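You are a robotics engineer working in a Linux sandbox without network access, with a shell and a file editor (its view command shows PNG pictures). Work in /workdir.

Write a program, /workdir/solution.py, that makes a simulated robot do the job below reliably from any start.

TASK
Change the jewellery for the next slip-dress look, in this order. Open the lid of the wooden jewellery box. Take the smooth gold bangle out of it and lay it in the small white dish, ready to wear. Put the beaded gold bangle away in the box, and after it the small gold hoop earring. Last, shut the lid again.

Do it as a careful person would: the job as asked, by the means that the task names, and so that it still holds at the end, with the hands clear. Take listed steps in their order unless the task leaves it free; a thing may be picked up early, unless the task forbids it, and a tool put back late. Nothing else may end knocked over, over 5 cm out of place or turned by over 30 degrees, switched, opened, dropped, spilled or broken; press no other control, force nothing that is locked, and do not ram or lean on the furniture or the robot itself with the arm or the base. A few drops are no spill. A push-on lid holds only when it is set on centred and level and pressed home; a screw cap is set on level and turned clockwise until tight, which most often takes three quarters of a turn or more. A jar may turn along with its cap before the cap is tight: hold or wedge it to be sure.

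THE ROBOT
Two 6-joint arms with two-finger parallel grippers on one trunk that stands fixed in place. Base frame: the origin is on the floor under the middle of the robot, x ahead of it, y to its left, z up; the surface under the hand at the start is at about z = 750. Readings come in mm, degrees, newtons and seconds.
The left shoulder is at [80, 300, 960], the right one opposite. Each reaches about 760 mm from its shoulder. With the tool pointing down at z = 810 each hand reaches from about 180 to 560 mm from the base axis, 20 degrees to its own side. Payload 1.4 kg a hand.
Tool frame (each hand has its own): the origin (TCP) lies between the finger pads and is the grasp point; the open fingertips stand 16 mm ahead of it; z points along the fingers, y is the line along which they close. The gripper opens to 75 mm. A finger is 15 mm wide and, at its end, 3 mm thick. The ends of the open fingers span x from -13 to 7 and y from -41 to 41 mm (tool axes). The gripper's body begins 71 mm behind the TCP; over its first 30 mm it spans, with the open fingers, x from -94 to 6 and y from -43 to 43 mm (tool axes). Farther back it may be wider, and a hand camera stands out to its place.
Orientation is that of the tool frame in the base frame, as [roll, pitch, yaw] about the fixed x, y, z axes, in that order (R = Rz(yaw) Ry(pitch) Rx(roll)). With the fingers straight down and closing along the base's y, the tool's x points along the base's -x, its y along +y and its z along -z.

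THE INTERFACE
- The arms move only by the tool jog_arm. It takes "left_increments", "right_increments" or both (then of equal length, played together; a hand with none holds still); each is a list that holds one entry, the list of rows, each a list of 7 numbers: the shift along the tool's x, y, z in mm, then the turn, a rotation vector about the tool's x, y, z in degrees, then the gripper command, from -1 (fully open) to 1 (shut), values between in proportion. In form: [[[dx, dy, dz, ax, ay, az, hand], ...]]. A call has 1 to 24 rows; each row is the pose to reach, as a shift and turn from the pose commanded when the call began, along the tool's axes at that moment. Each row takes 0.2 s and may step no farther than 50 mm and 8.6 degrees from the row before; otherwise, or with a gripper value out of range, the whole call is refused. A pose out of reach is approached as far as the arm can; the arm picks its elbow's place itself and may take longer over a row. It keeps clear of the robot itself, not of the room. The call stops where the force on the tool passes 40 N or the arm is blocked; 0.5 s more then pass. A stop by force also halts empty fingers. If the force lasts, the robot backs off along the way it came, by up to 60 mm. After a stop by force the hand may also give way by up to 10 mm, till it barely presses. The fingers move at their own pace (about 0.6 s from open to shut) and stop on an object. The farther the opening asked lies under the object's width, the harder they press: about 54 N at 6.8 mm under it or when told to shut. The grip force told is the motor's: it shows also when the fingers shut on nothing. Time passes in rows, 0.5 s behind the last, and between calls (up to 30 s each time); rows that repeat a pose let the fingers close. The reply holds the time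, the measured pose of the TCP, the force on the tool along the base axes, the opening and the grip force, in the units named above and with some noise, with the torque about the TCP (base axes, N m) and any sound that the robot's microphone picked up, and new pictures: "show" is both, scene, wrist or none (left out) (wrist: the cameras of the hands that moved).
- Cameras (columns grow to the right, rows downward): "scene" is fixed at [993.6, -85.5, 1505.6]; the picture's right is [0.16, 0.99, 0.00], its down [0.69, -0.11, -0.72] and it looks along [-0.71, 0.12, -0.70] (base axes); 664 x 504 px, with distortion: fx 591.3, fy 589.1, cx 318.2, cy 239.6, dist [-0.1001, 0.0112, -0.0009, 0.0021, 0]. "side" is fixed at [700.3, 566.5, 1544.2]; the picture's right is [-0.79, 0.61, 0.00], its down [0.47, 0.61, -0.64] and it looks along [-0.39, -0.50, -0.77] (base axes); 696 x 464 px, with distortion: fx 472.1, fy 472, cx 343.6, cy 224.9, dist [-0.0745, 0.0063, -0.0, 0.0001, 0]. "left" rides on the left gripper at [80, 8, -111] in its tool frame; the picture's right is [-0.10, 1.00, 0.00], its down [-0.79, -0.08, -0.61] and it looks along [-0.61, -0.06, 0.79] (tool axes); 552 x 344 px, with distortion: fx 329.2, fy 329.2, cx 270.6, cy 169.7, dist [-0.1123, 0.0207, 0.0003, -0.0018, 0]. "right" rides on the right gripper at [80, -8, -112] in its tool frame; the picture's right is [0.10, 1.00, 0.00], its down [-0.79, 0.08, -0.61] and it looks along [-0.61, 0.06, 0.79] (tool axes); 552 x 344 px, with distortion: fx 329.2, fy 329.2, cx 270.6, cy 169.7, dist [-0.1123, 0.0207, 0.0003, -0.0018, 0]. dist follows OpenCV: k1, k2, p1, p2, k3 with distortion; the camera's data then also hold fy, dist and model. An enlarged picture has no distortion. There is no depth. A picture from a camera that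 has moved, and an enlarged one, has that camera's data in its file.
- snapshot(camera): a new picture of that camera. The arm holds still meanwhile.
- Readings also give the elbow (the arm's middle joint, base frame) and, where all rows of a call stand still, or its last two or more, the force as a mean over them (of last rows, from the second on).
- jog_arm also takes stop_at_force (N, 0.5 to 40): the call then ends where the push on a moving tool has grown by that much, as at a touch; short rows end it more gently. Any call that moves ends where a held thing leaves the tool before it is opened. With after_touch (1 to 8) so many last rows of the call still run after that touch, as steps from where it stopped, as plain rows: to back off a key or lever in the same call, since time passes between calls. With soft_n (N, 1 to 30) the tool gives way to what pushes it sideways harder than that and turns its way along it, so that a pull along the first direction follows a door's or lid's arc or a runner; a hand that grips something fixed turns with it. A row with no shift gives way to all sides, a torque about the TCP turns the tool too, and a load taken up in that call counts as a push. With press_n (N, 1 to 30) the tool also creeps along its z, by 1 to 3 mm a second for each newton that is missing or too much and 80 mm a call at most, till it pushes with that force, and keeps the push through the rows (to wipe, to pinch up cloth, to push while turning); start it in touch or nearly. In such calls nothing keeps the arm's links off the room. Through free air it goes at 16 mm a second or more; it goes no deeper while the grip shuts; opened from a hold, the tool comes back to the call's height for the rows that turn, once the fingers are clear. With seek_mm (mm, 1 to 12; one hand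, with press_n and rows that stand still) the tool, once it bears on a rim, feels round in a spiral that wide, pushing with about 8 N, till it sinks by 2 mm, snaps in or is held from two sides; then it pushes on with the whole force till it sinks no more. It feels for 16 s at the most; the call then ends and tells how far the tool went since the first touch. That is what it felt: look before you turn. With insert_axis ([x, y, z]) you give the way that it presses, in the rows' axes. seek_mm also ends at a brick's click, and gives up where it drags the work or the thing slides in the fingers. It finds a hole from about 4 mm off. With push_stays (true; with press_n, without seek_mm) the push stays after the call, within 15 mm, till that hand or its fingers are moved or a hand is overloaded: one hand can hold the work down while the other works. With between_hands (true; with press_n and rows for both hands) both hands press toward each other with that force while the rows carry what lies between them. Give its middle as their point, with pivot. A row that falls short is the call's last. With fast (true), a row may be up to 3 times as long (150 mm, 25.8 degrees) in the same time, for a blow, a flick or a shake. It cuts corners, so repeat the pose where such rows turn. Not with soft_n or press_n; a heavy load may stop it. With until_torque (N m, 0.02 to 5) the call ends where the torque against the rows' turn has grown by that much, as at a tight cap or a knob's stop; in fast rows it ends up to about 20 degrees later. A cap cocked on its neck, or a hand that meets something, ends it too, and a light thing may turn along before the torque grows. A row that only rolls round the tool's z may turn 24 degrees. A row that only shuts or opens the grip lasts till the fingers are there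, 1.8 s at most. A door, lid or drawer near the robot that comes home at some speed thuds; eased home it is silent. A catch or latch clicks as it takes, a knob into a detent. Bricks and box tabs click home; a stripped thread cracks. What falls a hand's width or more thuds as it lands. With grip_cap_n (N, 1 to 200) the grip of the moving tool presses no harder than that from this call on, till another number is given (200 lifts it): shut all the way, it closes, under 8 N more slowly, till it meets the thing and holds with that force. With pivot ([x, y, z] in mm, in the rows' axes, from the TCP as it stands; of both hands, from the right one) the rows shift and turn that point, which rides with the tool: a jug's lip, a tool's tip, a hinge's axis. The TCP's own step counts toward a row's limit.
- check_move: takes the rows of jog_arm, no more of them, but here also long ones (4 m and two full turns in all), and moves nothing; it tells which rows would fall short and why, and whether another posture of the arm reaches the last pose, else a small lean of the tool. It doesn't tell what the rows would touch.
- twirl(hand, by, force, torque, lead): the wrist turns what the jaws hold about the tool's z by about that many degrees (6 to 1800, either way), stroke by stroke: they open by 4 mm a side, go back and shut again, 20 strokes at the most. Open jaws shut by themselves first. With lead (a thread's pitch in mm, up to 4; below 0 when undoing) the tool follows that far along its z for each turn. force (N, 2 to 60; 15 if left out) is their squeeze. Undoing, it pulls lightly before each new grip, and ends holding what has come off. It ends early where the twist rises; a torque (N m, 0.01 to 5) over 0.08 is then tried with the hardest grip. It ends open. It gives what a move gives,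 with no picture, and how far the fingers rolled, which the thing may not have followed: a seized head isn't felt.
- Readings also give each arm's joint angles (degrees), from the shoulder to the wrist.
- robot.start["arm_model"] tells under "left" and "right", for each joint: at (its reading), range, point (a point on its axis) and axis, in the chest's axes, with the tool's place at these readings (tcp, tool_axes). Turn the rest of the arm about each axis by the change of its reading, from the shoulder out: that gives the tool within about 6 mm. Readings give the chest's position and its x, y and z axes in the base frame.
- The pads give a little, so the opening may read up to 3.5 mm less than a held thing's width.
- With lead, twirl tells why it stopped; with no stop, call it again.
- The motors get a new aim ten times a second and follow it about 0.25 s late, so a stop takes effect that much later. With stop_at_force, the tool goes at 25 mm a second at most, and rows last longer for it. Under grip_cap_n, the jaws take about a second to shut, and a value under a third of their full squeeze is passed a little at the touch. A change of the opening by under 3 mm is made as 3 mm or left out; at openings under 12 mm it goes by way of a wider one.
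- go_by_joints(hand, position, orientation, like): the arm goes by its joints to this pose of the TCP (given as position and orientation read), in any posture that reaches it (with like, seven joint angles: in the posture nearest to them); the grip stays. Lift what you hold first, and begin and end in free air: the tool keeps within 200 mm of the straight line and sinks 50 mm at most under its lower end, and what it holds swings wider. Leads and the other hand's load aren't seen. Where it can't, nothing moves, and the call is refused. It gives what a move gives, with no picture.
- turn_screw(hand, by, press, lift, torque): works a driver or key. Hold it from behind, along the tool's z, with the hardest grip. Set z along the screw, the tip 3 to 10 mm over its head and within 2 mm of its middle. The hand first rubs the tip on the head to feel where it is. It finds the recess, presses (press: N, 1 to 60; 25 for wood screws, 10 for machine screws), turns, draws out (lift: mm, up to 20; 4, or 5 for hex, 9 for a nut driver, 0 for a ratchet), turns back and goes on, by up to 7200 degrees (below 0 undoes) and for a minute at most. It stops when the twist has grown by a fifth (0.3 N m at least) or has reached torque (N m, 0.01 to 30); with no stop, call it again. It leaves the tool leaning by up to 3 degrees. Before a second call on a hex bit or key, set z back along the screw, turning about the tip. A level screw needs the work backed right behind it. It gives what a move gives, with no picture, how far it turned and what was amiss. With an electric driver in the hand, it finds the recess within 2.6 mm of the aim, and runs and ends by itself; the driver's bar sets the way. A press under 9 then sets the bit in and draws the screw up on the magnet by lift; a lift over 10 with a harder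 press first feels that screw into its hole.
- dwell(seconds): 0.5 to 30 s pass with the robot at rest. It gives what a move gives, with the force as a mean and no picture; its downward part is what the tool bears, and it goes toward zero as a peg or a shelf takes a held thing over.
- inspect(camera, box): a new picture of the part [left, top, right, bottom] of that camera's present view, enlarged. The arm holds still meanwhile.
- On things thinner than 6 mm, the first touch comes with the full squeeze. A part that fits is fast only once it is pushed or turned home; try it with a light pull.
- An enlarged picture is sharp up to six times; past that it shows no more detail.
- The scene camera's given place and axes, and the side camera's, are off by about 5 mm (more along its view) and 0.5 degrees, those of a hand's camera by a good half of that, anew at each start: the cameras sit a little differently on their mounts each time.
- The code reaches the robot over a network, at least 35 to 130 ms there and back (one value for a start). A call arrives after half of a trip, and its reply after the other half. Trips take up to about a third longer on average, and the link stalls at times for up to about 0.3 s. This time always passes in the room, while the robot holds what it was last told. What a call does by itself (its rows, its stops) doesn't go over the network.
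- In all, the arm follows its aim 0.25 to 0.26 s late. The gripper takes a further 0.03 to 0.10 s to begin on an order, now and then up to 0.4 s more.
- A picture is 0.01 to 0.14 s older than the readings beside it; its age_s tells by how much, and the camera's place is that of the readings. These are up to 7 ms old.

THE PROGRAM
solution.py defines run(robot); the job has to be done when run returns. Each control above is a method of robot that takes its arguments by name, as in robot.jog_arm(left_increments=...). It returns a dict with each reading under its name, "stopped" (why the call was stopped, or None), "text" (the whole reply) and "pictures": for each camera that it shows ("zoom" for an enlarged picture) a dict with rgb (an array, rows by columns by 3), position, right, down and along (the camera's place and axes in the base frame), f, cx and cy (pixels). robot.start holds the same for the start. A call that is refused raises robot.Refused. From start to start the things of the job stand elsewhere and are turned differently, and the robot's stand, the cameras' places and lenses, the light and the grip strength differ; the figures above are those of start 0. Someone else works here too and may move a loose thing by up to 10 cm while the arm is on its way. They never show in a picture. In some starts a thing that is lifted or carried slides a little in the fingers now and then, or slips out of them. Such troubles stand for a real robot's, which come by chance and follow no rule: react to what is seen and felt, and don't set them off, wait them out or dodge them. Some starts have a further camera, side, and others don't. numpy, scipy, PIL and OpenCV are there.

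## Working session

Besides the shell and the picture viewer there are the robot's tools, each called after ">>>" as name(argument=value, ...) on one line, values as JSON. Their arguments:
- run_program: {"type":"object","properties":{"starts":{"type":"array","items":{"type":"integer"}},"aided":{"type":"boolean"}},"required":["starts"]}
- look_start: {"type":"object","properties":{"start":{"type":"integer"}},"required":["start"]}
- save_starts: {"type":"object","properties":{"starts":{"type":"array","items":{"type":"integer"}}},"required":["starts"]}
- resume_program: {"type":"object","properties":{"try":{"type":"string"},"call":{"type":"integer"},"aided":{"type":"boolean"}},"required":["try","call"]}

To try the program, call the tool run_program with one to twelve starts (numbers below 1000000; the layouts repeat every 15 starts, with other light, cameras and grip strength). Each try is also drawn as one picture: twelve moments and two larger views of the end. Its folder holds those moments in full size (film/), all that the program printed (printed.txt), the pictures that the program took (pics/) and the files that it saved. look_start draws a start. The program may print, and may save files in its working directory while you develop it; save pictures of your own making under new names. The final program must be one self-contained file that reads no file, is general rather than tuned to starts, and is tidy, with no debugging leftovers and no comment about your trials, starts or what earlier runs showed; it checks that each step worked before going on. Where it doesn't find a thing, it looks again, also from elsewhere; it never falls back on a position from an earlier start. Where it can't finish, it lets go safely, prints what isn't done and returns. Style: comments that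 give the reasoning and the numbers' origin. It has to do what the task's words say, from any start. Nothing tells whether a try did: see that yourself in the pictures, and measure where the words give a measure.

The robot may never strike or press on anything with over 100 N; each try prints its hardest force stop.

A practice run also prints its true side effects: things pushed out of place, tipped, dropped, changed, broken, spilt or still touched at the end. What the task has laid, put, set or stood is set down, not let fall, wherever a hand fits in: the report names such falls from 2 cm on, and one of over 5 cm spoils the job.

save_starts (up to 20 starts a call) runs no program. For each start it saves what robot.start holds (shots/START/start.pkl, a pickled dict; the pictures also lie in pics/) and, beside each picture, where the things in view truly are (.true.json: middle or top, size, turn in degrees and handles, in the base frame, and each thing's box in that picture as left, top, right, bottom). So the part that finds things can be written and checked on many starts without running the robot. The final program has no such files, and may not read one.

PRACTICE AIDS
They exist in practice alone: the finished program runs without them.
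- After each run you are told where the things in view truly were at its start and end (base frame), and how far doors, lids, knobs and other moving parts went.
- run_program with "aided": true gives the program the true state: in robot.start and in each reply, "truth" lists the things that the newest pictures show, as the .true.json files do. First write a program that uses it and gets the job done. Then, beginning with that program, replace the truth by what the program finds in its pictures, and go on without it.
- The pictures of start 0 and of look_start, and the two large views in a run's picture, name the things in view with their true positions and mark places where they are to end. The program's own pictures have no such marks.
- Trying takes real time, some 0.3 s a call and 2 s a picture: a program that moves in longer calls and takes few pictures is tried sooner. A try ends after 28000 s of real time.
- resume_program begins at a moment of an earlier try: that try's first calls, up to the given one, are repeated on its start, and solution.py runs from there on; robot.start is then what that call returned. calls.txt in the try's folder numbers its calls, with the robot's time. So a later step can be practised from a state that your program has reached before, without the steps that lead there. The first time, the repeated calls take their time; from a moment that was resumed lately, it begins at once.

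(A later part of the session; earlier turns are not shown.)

```bash
cd /workdir && ls && wc -l solution.py && diff solution.py dev/old/solution_v4.py && echo same && sed -n 1,200p solution.py
```

```text
__pycache__
dev
pics
runs
sheet.py
shots
solution.py
start0
tr.py
1597 solution.py
same
"""Change the jewellery: open the box, lay the smooth bangle in the dish, put the beaded bangle and
then the earring in the box, and shut the lid.

Everything is found in pictures by its outline; only sizes are given, in mm. The arms' readings are
too coarse for an earring, so each arm first calibrates itself on the shut box, and a hand only
takes what its own camera has just seen. Every step ends with a look at its result, and is done
again if something has slipped or been moved.
"""

from collections import namedtuple
from itertools import product

import cv2
import numpy as np
from scipy.linalg import block_diag
from scipy.ndimage import gaussian_filter1d, map_coordinates, uniform_filter1d
from scipy.optimize import minimize
from scipy.spatial.transform import Rotation

TABLE = 750.0
UP = np.array([0.0, 0.0, 1.0])


class Trouble(Exception):
    """A step that cannot be done."""


class Setback(Trouble):
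    """A stopped arm, a slip or a blocked way: worth another go."""


# ---------------------------------------------------------------------------------------------
# Poses: 4 x 4 matrices, mm and degrees
# ---------------------------------------------------------------------------------------------

def turn(rotvec):
    return cv2.Rodrigues(np.radians(np.asarray(rotvec, float)))[0]


def rotvec_of(R):
    return np.degrees(Rotation.from_matrix(R).as_rotvec())


def pose(p=(0, 0, 0), R=np.eye(3)):
    T = np.eye(4)
    T[:3, :3], T[:3, 3] = R, p
    return T


def about(point, rotvec, shift=(0, 0, 0)):
    """A turn about a point, then a shift."""
    R = turn(rotvec)
    return pose(np.asarray(point) - R @ point + shift, R)


def inv(T):
    return pose(-T[:3, :3].T @ T[:3, 3], T[:3, :3].T)


def apply(T, points):
    return np.asarray(points, float) @ T[:3, :3].T + T[:3, 3]


def gap(A, B):
    """Shift and turn (base axes) that lead from pose A to pose B."""
    return np.r_[B[:3, 3] - A[:3, 3], rotvec_of(B[:3, :3] @ A[:3, :3].T)]


def between(A, B, s):
    d = gap(A, B) * s
    return pose(A[:3, 3] + d[:3], turn(d[3:]) @ A[:3, :3])


def raised(T, by):
    return pose(UP * by) @ T


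def nearest_rotation(M):
    u, _, v = np.linalg.svd(np.asarray(M, float))
    return u @ v


def heading(degrees):
    return np.array([np.cos(np.radians(degrees)), np.sin(np.radians(degrees)), 0.0])


def attitude(yaw, lean, bank=0.0):
    """Fingers down, camera facing along yaw, then the fingers swung forward by lean and sideways
    by bank. The lean is about the closing line, so it leaves both tips at one height."""
    return turn([0, 0, yaw]) @ turn([bank, 0, 0]) @ turn([0, -lean, 0]) @ np.diag([-1.0, 1, -1])


def tool_at(point, R, tool_point):
    """The tool pose that brings a point of the tool to a point in the room."""
    return pose(np.asarray(point, float) - R @ np.asarray(tool_point, float), R)


# ---------------------------------------------------------------------------------------------
# Pictures
# ---------------------------------------------------------------------------------------------

class View:
    """A picture with its camera."""

    def __init__(self, picture):
        self.rgb = picture["rgb"]
        self.height, self.width = self.rgb.shape[:2]
        axes = np.transpose([picture["right"], picture["down"], picture["along"]])
        self.T = pose(picture["position"], nearest_rotation(axes))
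        self.f = np.array([picture["f"], picture.get("fy", picture["f"])], float)
        self.centre = np.array([picture["cx"], picture["cy"]], float)
        self.dist = np.array(picture.get("dist", np.zeros(5)), float)
        self.hidden = np.zeros((self.height, self.width), np.uint8)
        self.blocks = []

    def distort(self, n):
        x, y = n[..., 0], n[..., 1]
        r2 = np.minimum(x * x + y * y, 1.6)  # the polynomial folds back far outside the picture
        k1, k2, p1, p2 = self.dist[:4]
        g = 1 + k1 * r2 + k2 * r2 * r2
        return np.stack([x * g + 2 * p1 * x * y + p2 * (r2 + 2 * x * x),
                         y * g + p1 * (r2 + 2 * y * y) + 2 * p2 * x * y], -1)

    def project(self, points, T=None):
        c = apply(inv(self.T if T is None else T), points)
        return self.distort(c[..., :2] / np.maximum(c[..., 2:], 1.0)) * self.f + self.centre

    def rays(self, pixels, T=None):
        seen = (np.asarray(pixels, float) - self.centre) / self.f
        n = seen.copy()
        for _ in range(8):
            n += seen - self.distort(n)
        R = (self.T if T is None else T)[:3, :3]
        return np.concatenate([n, np.ones(n.shape[:-1] + (1,))], -1) @ R.T

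    def inside(self, pixels, margin=0):
        limit = np.array([self.width, self.height]) - 1 - margin
        return ((pixels >= margin) & (pixels <= limit)).all(-1)

    def outline(self, points, grow=0):
        """Mask of the convex hull of points in the room."""
        mask = np.zeros((self.height, self.width), np.uint8)
        hull = cv2.convexHull(np.clip(self.project(points), -3000, 3000).round().astype(np.int32))
        cv2.fillConvexPoly(mask, hull, 1)
        if grow:
            cv2.polylines(mask, [hull], True, 1, 2 * grow + 1)
        return mask


def sample(image, pixels):
    return map_coordinates(image, [pixels[..., 1], pixels[..., 0]], order=1, mode="nearest")


# ---------------------------------------------------------------------------------------------
# The box. Its frame: origin under its middle, x from the tab to the hinge, z up.
# ---------------------------------------------------------------------------------------------

HINGE = np.array([60.0, 0.0, 50.0])
LID_OPEN = 105.0
# Lower corner, upper corner, radius of the edges, whether it swings with the lid.
BOX_PARTS = [((-60, -85, 0), (60, 85, 50), 2.5, False),
             ((-60, -85, 50), (60, 85, 58), 1.5, True),
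             ((-78, -15, 51), (-58, 15, 57), 1.5, True)]
INSIDE, BOX_FLOOR, BOX_RIM = np.array([54.0, 79.0]), 6.0, 50.0  # half sizes and heights
WALLS = [((-60, -85, 0), (-54, 85, 50)), ((54, -85, 0), (60, 85, 50)),
         ((-60, -85, 0), (60, -79, 50)), ((-60, 79, 0), (60, 85, 50))]


def box_frame(x, y, yaw):
    return pose([x, y, TABLE], turn([0, 0, yaw]))


def lid_swing(angle):
    return about(HINGE, [0, angle, 0])


def corners(low, high):
    return np.array([[x, y, z] for x in (low[0], high[0]) for y in (low[1], high[1])
                     for z in (low[2], high[2])], float)


def box_blocks(angle):
    """The parts shrunk by their edge radius: a rounded block is such a core, grown again."""
    return [(np.add(low, r), np.subtract(high, r), r, lid_swing(angle if swings else 0))
            for low, high, r, swings in BOX_PARTS]


def box_obstacles(frame, angle):
    """The hollow box with its lid, as blocks in the room."""
    parts = [(np.array(low), np.array(high), 0, np.eye(4)) for low, high in WALLS]
    return [(low, high, r, frame @ T) for low, high, r, T in parts + box_blocks(angle)[1:]]


def clearance(blocks, points):
    """The least distance from the points to the blocks."""
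    least = np.inf
    for low, high, r, T in blocks:
        local = apply(inv(T), points)
        outside = np.maximum(np.maximum(low - local, local - high), 0)
        least = min(least, np.sqrt((outside ** 2).sum(-1).min()) - r)
```

>>> run_program(starts=[30005,31506,33007,34508,36009,37510,39011,40502,42003,43514], aided=false)

```text
start 30005: the program ran to its end; ended at 270 s after 168 calls; force stops 0; side effects: none; picture: runs/044_start30005/film.png
truly, at the start (base frame, mm): jewellery box lid middle [479.0, -60.0, 804.0], turned to -0.0 degrees (shut 0.0, open 105.0); trinket dish top [536.0, 148.0, 754.0], turned 34.0 degrees; beaded bangle middle [388.0, 269.0, 755.0], turned 125.0 degrees; hoop earring middle [494.0, -222.0, 752.0], turned 108.0 degrees; notebook cover middle [440.0, -423.0, 757.0], turned to 0.0 degrees (shut 178.0, open 0.0); trinket dish middle [536.0, 148.0, 759.0], turned 34.0 degrees; green pen middle [463.0, -514.0, 763.0], turned -1.0 degrees; ribbon marker middle [305.0, -496.0, 733.0]; jewellery box middle [480.0, -60.0, 775.0], turned 0.0 degrees; open notebook middle [440.0, -575.0, 755.0], turned 0.0 degrees; scented candle middle [718.0, 297.0, 806.0], turned -40.0 degrees; soft leather tie belt middle [757.0, -362.0, 768.0], its own corners [[744.0, -378.0, 779.0], [769.0, -347.0, 776.0], [762.0, -343.0, 754.0], [737.0, -373.0, 754.0]], 8% lying open; scented candle middle [762.0, 392.0, 806.0], turned 0.0 degrees; round tray middle [775.0, 338.0, 757.0], turned 0.0 degrees; spiral notepad middle [713.0, 84.0, 754.0], turned -55.0 degrees; scented candle middle [815.0, 318.0, 800.0], turned -75.0 degrees
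truly, at the end (base frame, mm): jewellery box lid middle [476.0, -60.0, 804.0], turned to -0.0 degrees (shut 0.0, open 105.0); plain bangle middle [531.0, 149.0, 759.0], turned 5.0 degrees; trinket dish top [536.0, 148.0, 754.0], turned 34.0 degrees; beaded bangle middle [471.0, -37.0, 761.0], turned 120.0 degrees; jewellery box top [478.0, -60.0, 756.0], turned 2.0 degrees; hoop earring middle [470.0, -104.0, 758.0], turned -163.0 degrees; notebook cover middle [440.0, -423.0, 757.0], turned to 0.0 degrees (shut 178.0, open 0.0); ribbon marker middle [305.0, -496.0, 733.0]; green pen middle [463.0, -514.0, 763.0], turned -1.0 degrees; trinket dish middle [536.0, 148.0, 759.0], turned 34.0 degrees; jewellery box middle [478.0, -60.0, 775.0], turned 2.0 degrees; open notebook middle [440.0, -575.0, 755.0], turned 0.0 degrees; scented candle middle [718.0, 297.0, 806.0], turned -40.0 degrees; scented candle middle [762.0, 392.0, 806.0], turned 0.0 degrees
truly, parts that move: jewellery box lid turns from 0 (shut) to 105 (open) degrees: -0 at the start, -0 to 105 on the way, -0 at the end; notebook cover turns from 178 (shut) to 0 (open) degrees: 0 at the start, 0 to 0 on the way, 0 at the end

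start 31506: the program ran to its end; ended at 278 s after 171 calls; force stops 0; side effects: none; picture: runs/044_start31506/film.png
truly, at the start (base frame, mm): jewellery box lid middle [479.0, -60.0, 804.0], turned to -0.0 degrees (shut 0.0, open 105.0); trinket dish top [489.0, 116.0, 754.0], turned -83.0 degrees; beaded bangle middle [419.0, 256.0, 755.0], turned -89.0 degrees; hoop earring middle [515.0, -261.0, 752.0], turned 55.0 degrees; notebook cover middle [440.0, -423.0, 757.0], turned to 0.0 degrees (shut 178.0, open 0.0); trinket dish middle [489.0, 116.0, 759.0], turned -83.0 degrees; green pen middle [463.0, -514.0, 763.0], turned -1.0 degrees; ribbon marker middle [305.0, -496.0, 733.0]; jewellery box middle [480.0, -60.0, 775.0], turned 0.0 degrees; open notebook middle [440.0, -575.0, 755.0], turned 0.0 degrees; scented candle middle [718.0, 297.0, 806.0], turned -40.0 degrees; soft leather tie belt middle [757.0, -362.0, 768.0], its own corners [[744.0, -378.0, 779.0], [769.0, -347.0, 776.0], [762.0, -343.0, 754.0], [737.0, -373.0, 754.0]], 8% lying open; scented candle middle [762.0, 392.0, 806.0], turned 0.0 degrees; round tray middle [775.0, 338.0, 757.0], turned 0.0 degrees; spiral notepad middle [713.0, 84.0, 754.0], turned -55.0 degrees; scented candle middle [815.0, 318.0, 800.0], turned -75.0 degrees
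truly, at the end (base frame, mm): jewellery box lid middle [484.0, -59.0, 804.0], turned to -0.0 degrees (shut 0.0, open 105.0); plain bangle middle [486.0, 118.0, 759.0], turned -44.0 degrees; trinket dish top [489.0, 116.0, 754.0], turned -83.0 degrees; beaded bangle middle [480.0, -38.0, 761.0], turned -92.0 degrees; jewellery box top [485.0, -59.0, 756.0], turned 2.0 degrees; hoop earring middle [480.0, -108.0, 758.0], turned 150.0 degrees; notebook cover middle [440.0, -423.0, 757.0], turned to 0.0 degrees (shut 178.0, open 0.0); ribbon marker middle [305.0, -496.0, 733.0]; green pen middle [463.0, -514.0, 763.0], turned -1.0 degrees; trinket dish middle [489.0, 116.0, 759.0], turned -83.0 degrees; jewellery box middle [485.0, -59.0, 775.0], turned 2.0 degrees; open notebook middle [440.0, -575.0, 755.0], turned 0.0 degrees; scented candle middle [718.0, 297.0, 806.0], turned -40.0 degrees
truly, parts that move: jewellery box lid turns from 0 (shut) to 105 (open) degrees: -0 at the start, -0 to 105 on the way, -0 at the end; notebook cover turns from 178 (shut) to 0 (open) degrees: 0 at the start, 0 to 0 on the way, 0 at the end

start 33007: the program ran to its end; ended at 318 s after 195 calls; force stops 0; side effects: none; picture: runs/044_start33007/film.png
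truly, at the start (base frame, mm): jewellery box lid middle [479.0, -60.0, 804.0], turned to -0.0 degrees (shut 0.0, open 105.0); trinket dish top [522.0, 150.0, 754.0], turned 154.0 degrees; beaded bangle middle [445.0, 343.0, 755.0], turned -54.0 degrees; hoop earring middle [589.0, -160.0, 752.0], turned 29.0 degrees; notebook cover middle [440.0, -423.0, 757.0], turned to 0.0 degrees (shut 178.0, open 0.0); trinket dish middle [522.0, 150.0, 759.0], turned 154.0 degrees; green pen middle [463.0, -514.0, 763.0], turned -1.0 degrees; ribbon marker middle [305.0, -496.0, 733.0]; jewellery box middle [480.0, -60.0, 775.0], turned 0.0 degrees; open notebook middle [440.0, -575.0, 755.0], turned 0.0 degrees; scented candle middle [718.0, 297.0, 806.0], turned -40.0 degrees; soft leather tie belt middle [757.0, -362.0, 768.0], its own corners [[744.0, -378.0, 779.0], [769.0, -347.0, 776.0], [762.0, -343.0, 754.0], [737.0, -373.0, 754.0]], 8% lying open; scented candle middle [762.0, 392.0, 806.0], turned 0.0 degrees; round tray middle [775.0, 338.0, 757.0], turned 0.0 degrees; spiral notepad middle [713.0, 84.0, 754.0], turned -55.0 degrees; scented candle middle [815.0, 318.0, 800.0], turned -75.0 degrees
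truly, at the end (base frame, mm): jewellery box lid middle [481.0, -56.0, 804.0], turned to -0.0 degrees (shut 0.0, open 105.0); plain bangle middle [521.0, 150.0, 758.0], turned -39.0 degrees; trinket dish top [522.0, 151.0, 754.0], turned 154.0 degrees; beaded bangle middle [474.0, -33.0, 761.0], turned -75.0 degrees; jewellery box top [482.0, -56.0, 756.0], turned 1.0 degrees; hoop earring middle [475.0, -103.0, 758.0], turned 113.0 degrees; notebook cover middle [440.0, -423.0, 757.0], turned to 0.0 degrees (shut 178.0, open 0.0); ribbon marker middle [305.0, -496.0, 733.0]; trinket dish middle [522.0, 151.0, 759.0], turned 154.0 degrees; green pen middle [463.0, -514.0, 763.0], turned -1.0 degrees; jewellery box middle [482.0, -56.0, 775.0], turned 1.0 degrees; open notebook middle [440.0, -575.0, 755.0], turned 0.0 degrees; scented candle middle [718.0, 297.0, 806.0], turned -40.0 degrees; scented candle middle [762.0, 392.0, 806.0], turned 0.0 degrees
truly, parts that move: jewellery box lid turns from 0 (shut) to 105 (open) degrees: -0 at the start, -0 to 104.2 on the way, -0 at the end; notebook cover turns from 178 (shut) to 0 (open) degrees: 0 at the start, 0 to 0 on the way, 0 at the end

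start 34508: the program ran to its end; ended at 270 s after 170 calls; force stops 0; side effects: none; picture: runs/044_start34508/film.png
truly, at the start (base frame, mm): jewellery box lid middle [479.0, -10.0, 804.0], turned to -0.0 degrees (shut 0.0, open 105.0); trinket dish top [407.0, 155.0, 754.0], turned -149.0 degrees; beaded bangle middle [565.0, 342.0, 755.0], turned -55.0 degrees; hoop earring middle [589.0, -186.0, 752.0], turned 22.0 degrees; notebook cover middle [440.0, -373.0, 757.0], turned to 0.0 degrees (shut 178.0, open 0.0); trinket dish middle [407.0, 155.0, 759.0], turned -149.0 degrees; green pen middle [463.0, -464.0, 763.0], turned -1.0 degrees; ribbon marker middle [305.0, -446.0, 733.0]; open notebook middle [440.0, -525.0, 755.0], turned 0.0 degrees; jewellery box middle [480.0, -10.0, 775.0], turned 0.0 degrees; scented candle middle [718.0, 347.0, 806.0], turned -40.0 degrees; soft leather tie belt middle [757.0, -312.0, 768.0], its own corners [[744.0, -328.0, 779.0], [769.0, -297.0, 776.0], [762.0, -293.0, 754.0], [737.0, -323.0, 754.0]], 8% lying open; spiral notepad middle [713.0, 134.0, 754.0], turned -55.0 degrees; scented candle middle [762.0, 442.0, 806.0], turned 0.0 degrees; round tray middle [775.0, 388.0, 757.0], turned 0.0 degrees; scented candle middle [815.0, 368.0, 800.0], turned -75.0 degrees
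truly, at the end (base frame, mm): jewellery box lid middle [482.0, -7.0, 804.0], turned to -0.0 degrees (shut 0.0, open 105.0); plain bangle middle [404.0, 153.0, 758.0], turned -1.0 degrees; trinket dish top [406.0, 153.0, 754.0], turned -150.0 degrees; beaded bangle middle [476.0, 15.0, 761.0], turned -71.0 degrees; jewellery box top [483.0, -7.0, 756.0], turned 1.0 degrees; hoop earring middle [476.0, -52.0, 758.0], turned -5.0 degrees; notebook cover middle [440.0, -373.0, 757.0], turned to 0.0 degrees (shut 178.0, open 0.0); ribbon marker middle [305.0, -446.0, 733.0]; trinket dish middle [406.0, 153.0, 759.0], turned -150.0 degrees; green pen middle [463.0, -464.0, 763.0], turned -1.0 degrees; open notebook middle [440.0, -525.0, 755.0], turned 0.0 degrees; jewellery box middle [483.0, -7.0, 775.0], turned 1.0 degrees; scented candle middle [718.0, 347.0, 806.0], turned -40.0 degrees; soft leather tie belt middle [757.0, -312.0, 768.0], its own corners [[744.0, -328.0, 779.0], [769.0, -297.0, 776.0], [762.0, -293.0, 754.0], [737.0, -323.0, 754.0]], 8% lying open
truly, parts that move: jewellery box lid turns from 0 (shut) to 105 (open) degrees: -0 at the start, -0 to 105 on the way, -0 at the end; notebook cover turns from 178 (shut) to 0 (open) degrees: 0 at the start, 0 to 0 on the way, 0 at the end

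start 36009: the program ran to its end; ended at 283 s after 174 calls; force stops 0; side effects: none; picture: runs/044_start36009/film.png
truly, at the start (base frame, mm): jewellery box lid middle [479.0, -60.0, 804.0], turned to -0.0 degrees (shut 0.0, open 105.0); trinket dish top [396.0, 135.0, 754.0], turned -134.0 degrees; beaded bangle middle [446.0, 346.0, 755.0], turned 146.0 degrees; hoop earring middle [499.0, -218.0, 752.0], turned 155.0 degrees; notebook cover middle [440.0, -423.0, 757.0], turned to 0.0 degrees (shut 178.0, open 0.0); trinket dish middle [396.0, 135.0, 759.0], turned -134.0 degrees; green pen middle [463.0, -514.0, 763.0], turned -1.0 degrees; ribbon marker middle [305.0, -496.0, 733.0]; jewellery box middle [480.0, -60.0, 775.0], turned 0.0 degrees; open notebook middle [440.0, -575.0, 755.0], turned 0.0 degrees; scented candle middle [718.0, 297.0, 806.0], turned -40.0 degrees; soft leather tie belt middle [757.0, -362.0, 768.0], its own corners [[744.0, -378.0, 779.0], [769.0, -347.0, 776.0], [762.0, -343.0, 754.0], [737.0, -373.0, 754.0]], 8% lying open; scented candle middle [762.0, 392.0, 806.0], turned 0.0 degrees; round tray middle [775.0, 338.0, 757.0], turned 0.0 degrees; spiral notepad middle [713.0, 84.0, 754.0], turned -55.0 degrees; scented candle middle [815.0, 318.0, 800.0], turned -75.0 degrees
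truly, at the end (base frame, mm): jewellery box lid middle [479.0, -60.0, 804.0], turned to -0.0 degrees (shut 0.0, open 105.0); plain bangle middle [393.0, 136.0, 759.0], turned -4.0 degrees; trinket dish top [396.0, 135.0, 754.0], turned -134.0 degrees; beaded bangle middle [473.0, -39.0, 761.0], turned 150.0 degrees; jewellery box top [480.0, -60.0, 756.0], turned 2.0 degrees; hoop earring middle [474.0, -106.0, 758.0], turned -110.0 degrees; notebook cover middle [440.0, -423.0, 757.0], turned to 0.0 degrees (shut 178.0, open 0.0); trinket dish middle [396.0, 135.0, 759.0], turned -134.0 degrees; ribbon marker middle [305.0, -496.0, 733.0]; green pen middle [463.0, -514.0, 763.0], turned -1.0 degrees; jewellery box middle [480.0, -60.0, 775.0], turned 2.0 degrees; open notebook middle [440.0, -575.0, 755.0], turned 0.0 degrees; scented candle middle [718.0, 297.0, 806.0], turned -40.0 degrees
truly, parts that move: jewellery box lid turns from 0 (shut) to 105 (open) degrees: -0 at the start, -0 to 105 on the way, -0 at the end; notebook cover turns from 178 (shut) to 0 (open) degrees: 0 at the start, 0 to 0 on the way, 0 at the end

start 37510: the program ran to its end; ended at 285 s after 173 calls; force stops 0; side effects: none; picture: runs/044_start37510/film.png
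truly, at the start (base frame, mm): jewellery box lid middle [479.0, -60.0, 804.0], turned to -0.0 degrees (shut 0.0, open 105.0); trinket dish top [472.0, 109.0, 754.0], turned 109.0 degrees; beaded bangle middle [412.0, 374.0, 755.0], turned 0.0 degrees; hoop earring middle [357.0, -187.0, 752.0], turned 148.0 degrees; notebook cover middle [440.0, -423.0, 757.0], turned to 0.0 degrees (shut 178.0, open 0.0); trinket dish middle [472.0, 109.0, 759.0], turned 109.0 degrees; green pen middle [463.0, -514.0, 763.0], turned -1.0 degrees; jewellery box middle [480.0, -60.0, 775.0], turned 0.0 degrees; open notebook middle [440.0, -575.0, 755.0], turned 0.0 degrees; scented candle middle [718.0, 297.0, 806.0], turned -40.0 degrees; soft leather tie belt middle [757.0, -362.0, 768.0], its own corners [[744.0, -378.0, 779.0], [769.0, -347.0, 776.0], [762.0, -343.0, 754.0], [737.0, -373.0, 754.0]], 8% lying open; scented candle middle [762.0, 392.0, 806.0], turned 0.0 degrees; round tray middle [775.0, 338.0, 757.0], turned 0.0 degrees; spiral notepad middle [713.0, 84.0, 754.0], turned -55.0 degrees; scented candle middle [815.0, 318.0, 800.0], turned -75.0 degrees
truly, at the end (base frame, mm): jewellery box lid middle [481.0, -57.0, 804.0], turned to -0.0 degrees (shut 0.0, open 105.0); plain bangle middle [468.0, 113.0, 759.0], turned -1.0 degrees; trinket dish top [472.0, 110.0, 754.0], turned 108.0 degrees; beaded bangle middle [478.0, -35.0, 761.0], turned -30.0 degrees; jewellery box top [482.0, -57.0, 756.0], turned 0.0 degrees; hoop earring middle [493.0, -99.0, 758.0], turned -135.0 degrees; notebook cover middle [440.0, -423.0, 757.0], turned to 0.0 degrees (shut 178.0, open 0.0); ribbon marker middle [305.0, -496.0, 733.0]; trinket dish middle [472.0, 110.0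, 759.0], turned 108.0 degrees; green pen middle [463.0, -514.0, 763.0], turned -1.0 degrees; jewellery box middle [482.0, -57.0, 775.0], turned 0.0 degrees; open notebook middle [440.0, -575.0, 755.0], turned 0.0 degrees; scented candle middle [718.0, 297.0, 806.0], turned -40.0 degrees
truly, parts that move: jewellery box lid turns from 0 (shut) to 105 (open) degrees: -0 at the start, -0 to 105 on the way, -0 at the end; notebook cover turns from 178 (shut) to 0 (open) degrees: 0 at the start, 0 to 0 on the way, 0 at the end

start 39011: the program ran to its end; ended at 286 s after 170 calls; force stops 0; side effects: none; picture: runs/044_start39011/film.png
truly, at the start (base frame, mm): jewellery box lid middle [429.0, -10.0, 804.0], turned to -0.0 degrees (shut 0.0, open 105.0); trinket dish top [314.0, 191.0, 754.0], turned -8.0 degrees; beaded bangle middle [420.0, 398.0, 755.0], turned 91.0 degrees; hoop earring middle [496.0, -159.0, 752.0], turned 110.0 degrees; notebook cover middle [390.0, -373.0, 757.0], turned to 0.0 degrees (shut 178.0, open 0.0); trinket dish middle [314.0, 191.0, 759.0], turned -8.0 degrees; green pen middle [413.0, -464.0, 763.0], turned -1.0 degrees; open notebook middle [390.0, -525.0, 755.0], turned 0.0 degrees; scented candle middle [668.0, 347.0, 806.0], turned -40.0 degrees; jewellery box middle [430.0, -10.0, 775.0], turned 0.0 degrees; soft leather tie belt middle [707.0, -312.0, 768.0], its own corners [[694.0, -328.0, 779.0], [719.0, -297.0, 776.0], [712.0, -293.0, 754.0], [687.0, -323.0, 754.0]], 8% lying open; spiral notepad middle [663.0, 134.0, 754.0], turned -55.0 degrees; scented candle middle [712.0, 442.0, 806.0], turned 0.0 degrees; round tray middle [725.0, 388.0, 757.0], turned 0.0 degrees; scented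 candle middle [765.0, 368.0, 800.0], turned -75.0 degrees; old swing tag middle [730.0, -480.0, 750.0], turned 15.0 degrees
truly, at the end (base frame, mm): jewellery box lid middle [431.0, -8.0, 804.0], turned to -0.0 degrees (shut 0.0, open 105.0); plain bangle middle [308.0, 191.0, 759.0], turned -1.0 degrees; trinket dish top [313.0, 188.0, 754.0], turned -9.0 degrees; beaded bangle middle [424.0, 15.0, 761.0], turned 61.0 degrees; jewellery box top [432.0, -8.0, 756.0], turned 1.0 degrees; hoop earring middle [422.0, -54.0, 758.0], turned -153.0 degrees; notebook cover middle [390.0, -373.0, 757.0], turned to 0.0 degrees (shut 178.0, open 0.0); trinket dish middle [313.0, 188.0, 759.0], turned -9.0 degrees; green pen middle [413.0, -464.0, 763.0], turned -1.0 degrees; open notebook middle [390.0, -525.0, 755.0], turned 0.0 degrees; jewellery box middle [432.0, -8.0, 775.0], turned 1.0 degrees; scented candle middle [668.0, 347.0, 806.0], turned -40.0 degrees; soft leather tie belt middle [707.0, -312.0, 768.0], its own corners [[694.0, -328.0, 779.0], [719.0, -297.0, 776.0], [712.0, -293.0, 754.0], [687.0, -323.0, 754.0]], 8% lying open; spiral notepad middle [663.0, 134.0, 754.0], turned -55.0 degrees; scented candle middle [712.0, 442.0, 806.0], turned 0.0 degrees
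truly, parts that move: jewellery box lid turns from 0 (shut) to 105 (open) degrees: -0 at the start, -0 to 105 on the way, -0 at the end; notebook cover turns from 178 (shut) to 0 (open) degrees: 0 at the start, 0 to 0 on the way, 0 at the end

start 40502: the program ran to its end; ended at 280 s after 172 calls; force stops 0; side effects: none; picture: runs/044_start40502/film.png
truly, at the start (base frame, mm): jewellery box lid middle [429.0, -110.0, 804.0], turned to -0.0 degrees (shut 0.0, open 105.0); trinket dish top [329.0, 82.0, 754.0], turned -177.0 degrees; beaded bangle middle [343.0, 245.0, 755.0], turned 122.0 degrees; hoop earring middle [282.0, -322.0, 752.0], turned 89.0 degrees; notebook cover middle [390.0, -473.0, 757.0], turned to 0.0 degrees (shut 178.0, open 0.0); jewellery box middle [430.0, -110.0, 775.0], turned 0.0 degrees; trinket dish middle [329.0, 82.0, 759.0], turned -177.0 degrees; green pen middle [413.0, -564.0, 763.0], turned -1.0 degrees; scented candle middle [668.0, 247.0, 806.0], turned -40.0 degrees; ribbon marker middle [255.0, -546.0, 733.0]; scented candle middle [712.0, 342.0, 806.0], turned 0.0 degrees; open notebook middle [390.0, -625.0, 755.0], turned 0.0 degrees; soft leather tie belt middle [707.0, -412.0, 768.0], its own corners [[694.0, -428.0, 779.0], [719.0, -397.0, 776.0], [712.0, -393.0, 754.0], [687.0, -423.0, 754.0]], 8% lying open; round tray middle [725.0, 288.0, 757.0], turned 0.0 degrees; scented candle middle [765.0, 268.0, 800.0], turned -75.0 degrees; spiral notepad middle [663.0, 34.0, 754.0], turned -55.0 degrees
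truly, at the end (base frame, mm): jewellery box lid middle [438.0, -105.0, 804.0], turned to -0.0 degrees (shut 0.0, open 105.0); plain bangle middle [328.0, 84.0, 758.0], turned -58.0 degrees; trinket dish top [330.0, 83.0, 754.0], turned -177.0 degrees; beaded bangle middle [433.0, -82.0, 761.0], turned 119.0 degrees; jewellery box top [439.0, -105.0, 756.0], turned 0.0 degrees; hoop earring middle [429.0, -153.0, 758.0], turned -164.0 degrees; notebook cover middle [390.0, -473.0, 757.0], turned to 0.0 degrees (shut 178.0, open 0.0); jewellery box middle [439.0, -105.0, 775.0], turned 0.0 degrees; trinket dish middle [330.0, 83.0, 759.0], turned -177.0 degrees; green pen middle [413.0, -564.0, 763.0], turned -1.0 degrees; ribbon marker middle [255.0, -546.0, 733.0]; open notebook middle [390.0, -625.0, 755.0], turned 0.0 degrees; scented candle middle [668.0, 247.0, 806.0], turned -40.0 degrees; scented candle middle [712.0, 342.0, 806.0], turned 0.0 degrees; soft leather tie belt middle [707.0, -412.0, 768.0], its own corners [[694.0, -428.0, 779.0], [719.0, -397.0, 776.0], [712.0, -393.0, 754.0], [687.0, -423.0, 754.0]], 8% lying open; round tray middle [725.0, 288.0, 757.0], turned 0.0 degrees
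truly, parts that move: jewellery box lid turns from 0 (shut) to 105 (open) degrees: -0 at the start, -0 to 104.5 on the way, -0 at the end; notebook cover turns from 178 (shut) to 0 (open) degrees: 0 at the start, 0 to 0 on the way, 0 at the end

start 42003: the program ran to its end; ended at 256 s after 165 calls; force stops 0; side effects: none; picture: runs/044_start42003/film.png
truly, at the start (base frame, mm): jewellery box lid middle [479.0, -10.0, 804.0], turned to -0.0 degrees (shut 0.0, open 105.0); trinket dish top [439.0, 145.0, 754.0], turned 4.0 degrees; beaded bangle middle [410.0, 299.0, 755.0], turned 33.0 degrees; hoop earring middle [387.0, -201.0, 752.0], turned -95.0 degrees; notebook cover middle [440.0, -373.0, 757.0], turned to 0.0 degrees (shut 178.0, open 0.0); trinket dish middle [439.0, 145.0, 759.0], turned 4.0 degrees; green pen middle [463.0, -464.0, 763.0], turned -1.0 degrees; ribbon marker middle [305.0, -446.0, 733.0]; open notebook middle [440.0, -525.0, 755.0], turned 0.0 degrees; jewellery box middle [480.0, -10.0, 775.0], turned 0.0 degrees; scented candle middle [718.0, 347.0, 806.0], turned -40.0 degrees; spiral notepad middle [713.0, 134.0, 754.0], turned -55.0 degrees; soft leather tie belt middle [757.0, -312.0, 768.0], its own corners [[744.0, -328.0, 779.0], [769.0, -297.0, 776.0], [762.0, -293.0, 754.0], [737.0, -323.0, 754.0]], 8% lying open; round tray middle [775.0, 388.0, 757.0], turned 0.0 degrees; old swing tag middle [780.0, -480.0, 750.0], turned 15.0 degrees
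truly, at the end (base frame, mm): jewellery box lid middle [475.0, -10.0, 804.0], turned to -0.0 degrees (shut 0.0, open 105.0); plain bangle middle [434.0, 152.0, 759.0], turned -45.0 degrees; trinket dish top [440.0, 148.0, 754.0], turned 3.0 degrees; beaded bangle middle [469.0, 12.0, 761.0], turned 27.0 degrees; jewellery box top [476.0, -10.0, 756.0], turned 1.0 degrees; hoop earring middle [461.0, -53.0, 758.0], turned -113.0 degrees; notebook cover middle [440.0, -373.0, 757.0], turned to 0.0 degrees (shut 178.0, open 0.0); ribbon marker middle [305.0, -446.0, 733.0]; trinket dish middle [440.0, 148.0, 759.0], turned 3.0 degrees; green pen middle [463.0, -464.0, 763.0], turned -1.0 degrees; open notebook middle [440.0, -525.0, 755.0], turned 0.0 degrees; jewellery box middle [476.0, -10.0, 775.0], turned 1.0 degrees; scented candle middle [718.0, 347.0, 806.0], turned -40.0 degrees; spiral notepad middle [713.0, 134.0, 754.0], turned -55.0 degrees
truly, parts that move: jewellery box lid turns from 0 (shut) to 105 (open) degrees: -0 at the start, -0 to 105 on the way, -0 at the end; notebook cover turns from 178 (shut) to 0 (open) degrees: 0 at the start, 0 to 0 on the way, 0 at the end

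start 43514: the program ran to its end; ended at 271 s after 168 calls; force stops 0; side effects: none; picture: runs/044_start43514/film.png
truly, at the start (base frame, mm): jewellery box lid middle [429.0, -10.0, 804.0], turned to -0.0 degrees (shut 0.0, open 105.0); trinket dish top [372.0, 140.0, 754.0], turned 4.0 degrees; beaded bangle middle [415.0, 409.0, 755.0], turned -3.0 degrees; hoop earring middle [319.0, -178.0, 752.0], turned -118.0 degrees; notebook cover middle [390.0, -373.0, 757.0], turned to 0.0 degrees (shut 178.0, open 0.0); green pen middle [413.0, -464.0, 763.0], turned -1.0 degrees; trinket dish middle [372.0, 140.0, 759.0], turned 4.0 degrees; open notebook middle [390.0, -525.0, 755.0], turned 0.0 degrees; ribbon marker middle [255.0, -446.0, 733.0]; scented candle middle [668.0, 347.0, 806.0], turned -40.0 degrees; jewellery box middle [430.0, -10.0, 775.0], turned 0.0 degrees; soft leather tie belt middle [707.0, -312.0, 768.0], its own corners [[694.0, -328.0, 779.0], [719.0, -297.0, 776.0], [712.0, -293.0, 754.0], [687.0, -323.0, 754.0]], 8% lying open; spiral notepad middle [663.0, 134.0, 754.0], turned -55.0 degrees; scented candle middle [712.0, 442.0, 806.0], turned 0.0 degrees; round tray middle [725.0, 388.0, 757.0], turned 0.0 degrees; scented candle middle [765.0, 368.0, 800.0], turned -75.0 degrees
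truly, at the end (base frame, mm): jewellery box lid middle [438.0, -10.0, 804.0], turned to -0.0 degrees (shut 0.0, open 105.0); plain bangle middle [370.0, 142.0, 758.0], turned -48.0 degrees; trinket dish top [372.0, 140.0, 754.0], turned 4.0 degrees; beaded bangle middle [431.0, 12.0, 761.0], turned -25.0 degrees; jewellery box top [440.0, -10.0, 756.0], turned 1.0 degrees; hoop earring middle [430.0, -52.0, 758.0], turned -75.0 degrees; notebook cover middle [390.0, -373.0, 757.0], turned to 0.0 degrees (shut 178.0, open 0.0); green pen middle [413.0, -464.0, 763.0], turned -1.0 degrees; trinket dish middle [372.0, 140.0, 759.0], turned 4.0 degrees; ribbon marker middle [255.0, -446.0, 733.0]; open notebook middle [390.0, -525.0, 755.0], turned 0.0 degrees; jewellery box middle [440.0, -10.0, 775.0], turned 1.0 degrees; scented candle middle [668.0, 347.0, 806.0], turned -40.0 degrees; soft leather tie belt middle [707.0, -312.0, 768.0], its own corners [[694.0, -328.0, 779.0], [719.0, -297.0, 776.0], [712.0, -293.0, 754.0], [687.0, -323.0, 754.0]], 8% lying open; spiral notepad middle [663.0, 134.0, 754.0], turned -55.0 degrees; scented candle middle [712.0, 442.0, 806.0], turned 0.0 degrees
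truly, parts that move: jewellery box lid turns from 0 (shut) to 105 (open) degrees: -0 at the start, -0 to 102.9 on the way, -0 at the end; notebook cover turns from 178 (shut) to 0 (open) degrees: 0 at the start, 0 to 0 on the way, 0 at the end
```

```bash
cd /workdir && for d in runs/044_*; do echo "== $d"; cat $d/printed.txt; done; ls runs/044_start33007; head -c 1500 runs/044_start33007/calls.txt
```

```text
== runs/044_start30005
== runs/044_start31506
== runs/044_start33007
== runs/044_start34508
== runs/044_start36009
== runs/044_start37510
== runs/044_start39011
== runs/044_start40502
== runs/044_start42003
== runs/044_start43514
calls.txt
film
film.png
pics
printed.txt
solution.py
1 0.1 s snapshot
2 3.4 s jog_arm
3 4.4 s dwell
4 4.5 s snapshot
5 6.9 s jog_arm
6 8.0 s dwell
7 8.1 s snapshot
8 9.5 s jog_arm
9 10.6 s dwell
10 10.6 s snapshot
11 14.3 s jog_arm
12 15.4 s dwell
13 15.4 s snapshot
14 17.3 s jog_arm
15 18.4 s dwell
16 18.5 s snapshot
17 21.3 s jog_arm
18 22.4 s dwell
19 22.4 s snapshot
20 27.6 s jog_arm
21 29.8 s jog_arm
22 30.9 s dwell
23 30.9 s snapshot
24 33.2 s jog_arm
25 34.3 s dwell
26 34.4 s snapshot
27 36.0 s jog_arm
28 37.0 s dwell
29 37.1 s snapshot
30 40.7 s jog_arm
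31 41.8 s dwell
32 41.9 s snapshot
33 43.7 s jog_arm
34 44.8 s dwell
35 44.9 s snapshot
36 47.9 s jog_arm
37 49.0 s dwell
38 49.0 s snapshot
39 53.3 s jog_arm
40 53.4 s snapshot
41 57.6 s jog_arm
42 58.6 s dwell
43 58.7 s snapshot
44 62.9 s jog_arm
45 63.0 s snapshot
46 69.0 s jog_arm
47 70.0 s dwell
48 70.1 s snapshot
49 73.5 s jog_arm
50 73.5 s snapshot
51 73.6 s snapshot
52 77.4 s jog_arm
53 80.2 s jog_arm
54 81.3 s dwell
55 81.4 s snapshot
56 82.6 s jog_arm
57 83.8 s jog_arm
58 85.6 s jog_arm
59 88.6 s jog_arm
60 90.2 s jog_arm
61 92.7 s jog_arm
62 93.7 s jog_arm
63 95.1 s jog_arm
64 96.7 s jog_arm
65 97.9 s jog_arm
66 99.7 s jog_arm
67 101.3 s jog_arm
68 104.2 s jog_arm
69 105.3 s dwell
70 105.4 s snapshot
71 109.2 s jog_arm
72 109.3 s snapshot
73 112.0 s jog_arm
74 113.1 s dwell
75 113.2 s snapshot
76 117.3 s jog_arm
77 118.7 s jog_arm
78 121.3 s jog_arm
79 122.4 s dwell
80 122.4 s snapshot
81 124.3 s jog_arm
82 125.3 s jog_arm
83 129.3 s jog_arm
84 134.7 s jog_arm
```

View /workdir/runs/044_start33007/film.png

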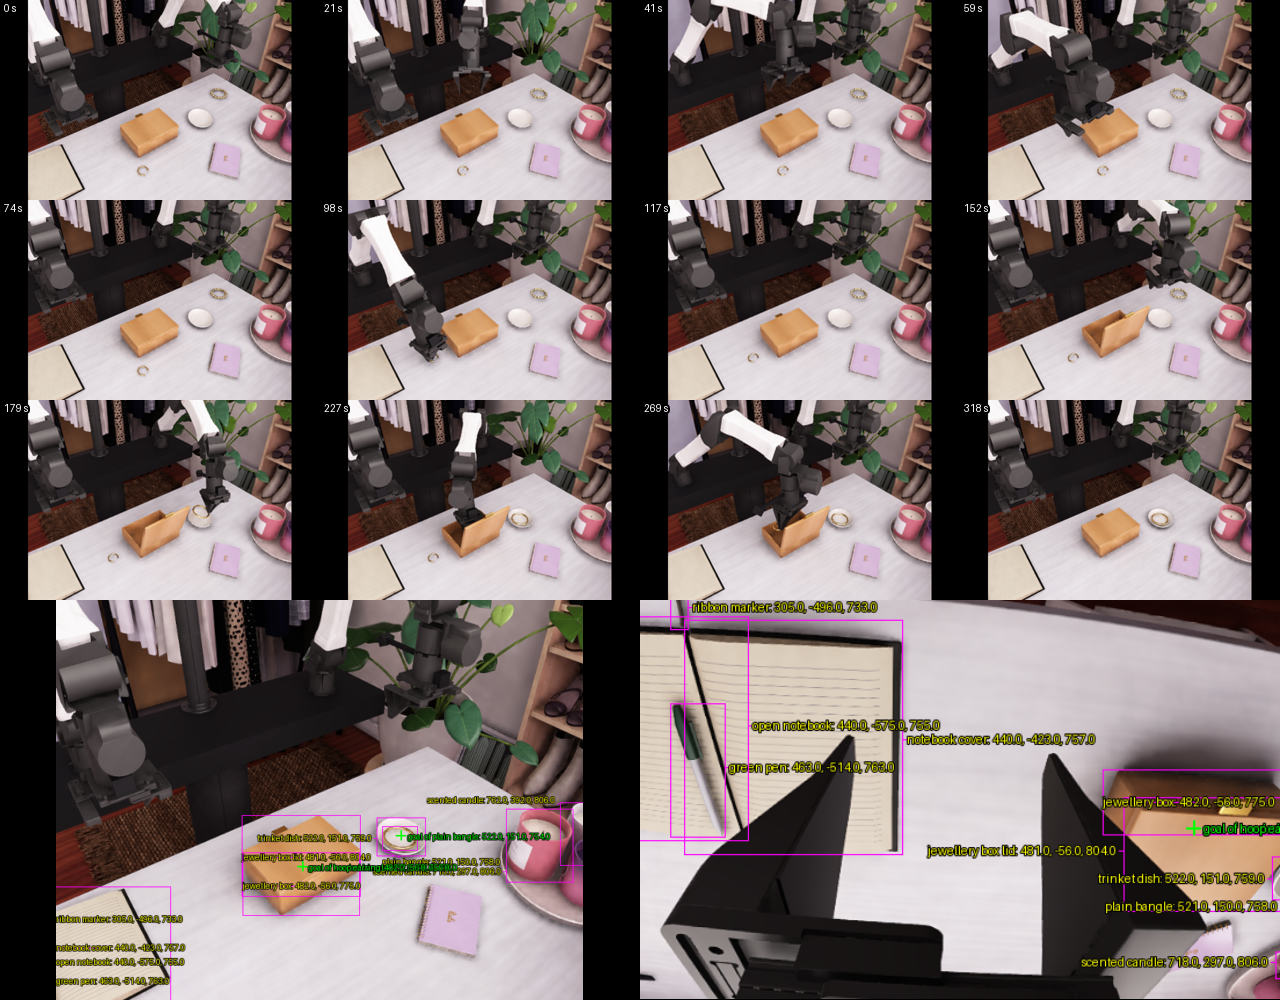

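```bash
cd /workdir && grep -n "def \|^class " solution.py | sed -n 30,200p
```

```text
204:def first_hit(blocks, origin, rays, grown=False):
215:def box_contour(T, angle):
237:def box_edges(view, T, angle, reach):
263:def wood_map(view):
273:def spot_box(view, angle, near=None):
282:    def match(place):
321:def ring_points(ring, frame):
327:def read_at(view, image, points):
336:def flatten(view, image, plane, half, step):
344:def slide(flat, margin, offsets):
351:def best_place(grid, margin, votes, avoid):
361:def match_ring(view, ring, plane, half, step, avoid=()):
382:def ring_frame(ring, find):
388:def match_leaning(view, ring, flat):
393:    def at_height(point, z):  # along the line of sight
406:def ring_scores(view, ring, frames):
419:def match_propped(view, ring, box):
436:def ripple(view, frame):
446:def match_dish(view, middle, half, step, avoid=()):
474:def dish_places(view, near, half):
486:def is_bare(view, spot, radius, table):
531:def surface(low, high, spacing):
542:def hand_points(opening):
550:def tip_pixel(bright, guess):
568:class Held:
572:    def __init__(self, ring, pinch, taken_at):
576:    def swung(self, rotvec):
580:class Hand:
583:    def __init__(self, robot, side):
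605:    def chain(self, q):
614:    def forward(self, q):
617:    def solve(self, T, q):
631:    def misreading(self, q, state):
638:    def foot(self, state):
642:    def true_pose(self, q, state):
645:    def joints_for(self, T, q):
651:    def reaches(self, *poses, elbow=26):
662:    def pose(self):
665:    def bearing(self, point):
673:    def box(self):
677:    def lid(self):
681:    def obstacles(self):
684:    def doubt_box(self, shift, yaw, lid):
688:    def room(self, *poses, opening=None):
697:    def note(self, reply):
704:    def jog(self, rows, **options):
713:    def move(self, *poses, step=30.0):
741:    def settle(self, T, step=20.0):
748:    def is_free(self, A, B, margin):
752:    def ways_out(self, T, margin):
763:    def travel(self, T):
778:    def set_fingers(self, opening, force=200, rows=3):
785:    def camera_pose(self, q, state):
790:    def place_view(self, view):
804:    def look(self):
812:    def see_held(self, view):
824:    def aim(self, target, R, distance, above=10.0):
830:    def find_mount(self, views):
843:    def fit_box(self, view, start, reaches, both):
849:        def camera(x):  # in the box's frame; the last six numbers are this view's own play
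863:            def misfit(x):
880:    def see_box(self, view, lids=()):
901:    def forget(self, box):
906:    def calibrate(self, views):
939:def opening_for(ring):
944:def outward(grasp):
949:def flat_on(ring, lean):
955:def grasp_pose(ring, middle, grasp):
962:def is_steep(find):
967:def in_box(hand, point, margin=0.0):
971:def apart(a, b):
975:def hover_over(hand, T):
981:def cross_rays(sights, height):
992:class Job:
993:    def __init__(self, robot):
1001:    def try_again(self, setback):
1007:    def use(self, hand):
1014:    def nearest_first(self, point):
1017:    def preferring(self, hand, point):
1020:    def see_box(self, hand, view, lids=()):
1031:    def fixed_views(self):
1036:    def go_and_look(self, hand, target, distance, yaws, leans, bank=0.0, above=10.0, see=()):
1053:    def box_views(self):
1062:    def find_box(self):
1069:    def calibrate(self, hand):
1091:    def get_ready(self):
1102:    def measure_lid(self, hand):
1116:    def tab_pose(self, hand, angle, lean, clear=False):
1121:    def swing_lid(self, hand, goal, lean, wary):
1151:    def lid_hand(self):
1160:    def set_lid(self, goal):
1178:    def rest_height(self, hand, thing, point):
1184:    def ring_places(self, hand, view, ring, near, half):
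1211:    def matches(self, hand, view, thing, near, half):
1215:    def guesses(self, thing):
1237:    def close_view(self, hand, thing, at, failed):
1249:    def find(self, thing, hand=None):
1271:    def goal(self, hand, ring):
1279:    def awkward(self, ring, middle, grasp):
1288:    def best_yaw(self, ring, middle, grasp, extra=lambda grasp: 0):
1299:    def delivery(self, ring, goal, grasp):
1308:    def neighbours(self, ring):
1312:    def plan(self, hand, ring, find, goal, missed=(), banks=(0, 9, -9, 18, -18)):
1315:        def extra(grasp):
1340:    def is_handy(self, ring, find, limit):
1351:    def stopover(self, seer, view, ring, missed):
1371:    def choose(self, seer, view, ring, missed):
1383:    def pick(self, ring, grasp, eye):
1416:    def see_goal(self, ring, grasp, wary):
1439:    def lay_down(self, hand, T):
1459:    def place(self, ring, grasp, goal):
1467:    def free_hand(self):
1481:    def off_place(self, hand, view, ring):
1499:    def put(self, ring, laid=False):
1538:    def lay_out(self):
1542:    def check_bangles(self):
1548:    def make_room(self):
1571:    def finish(self):
1581:def run(robot):
```

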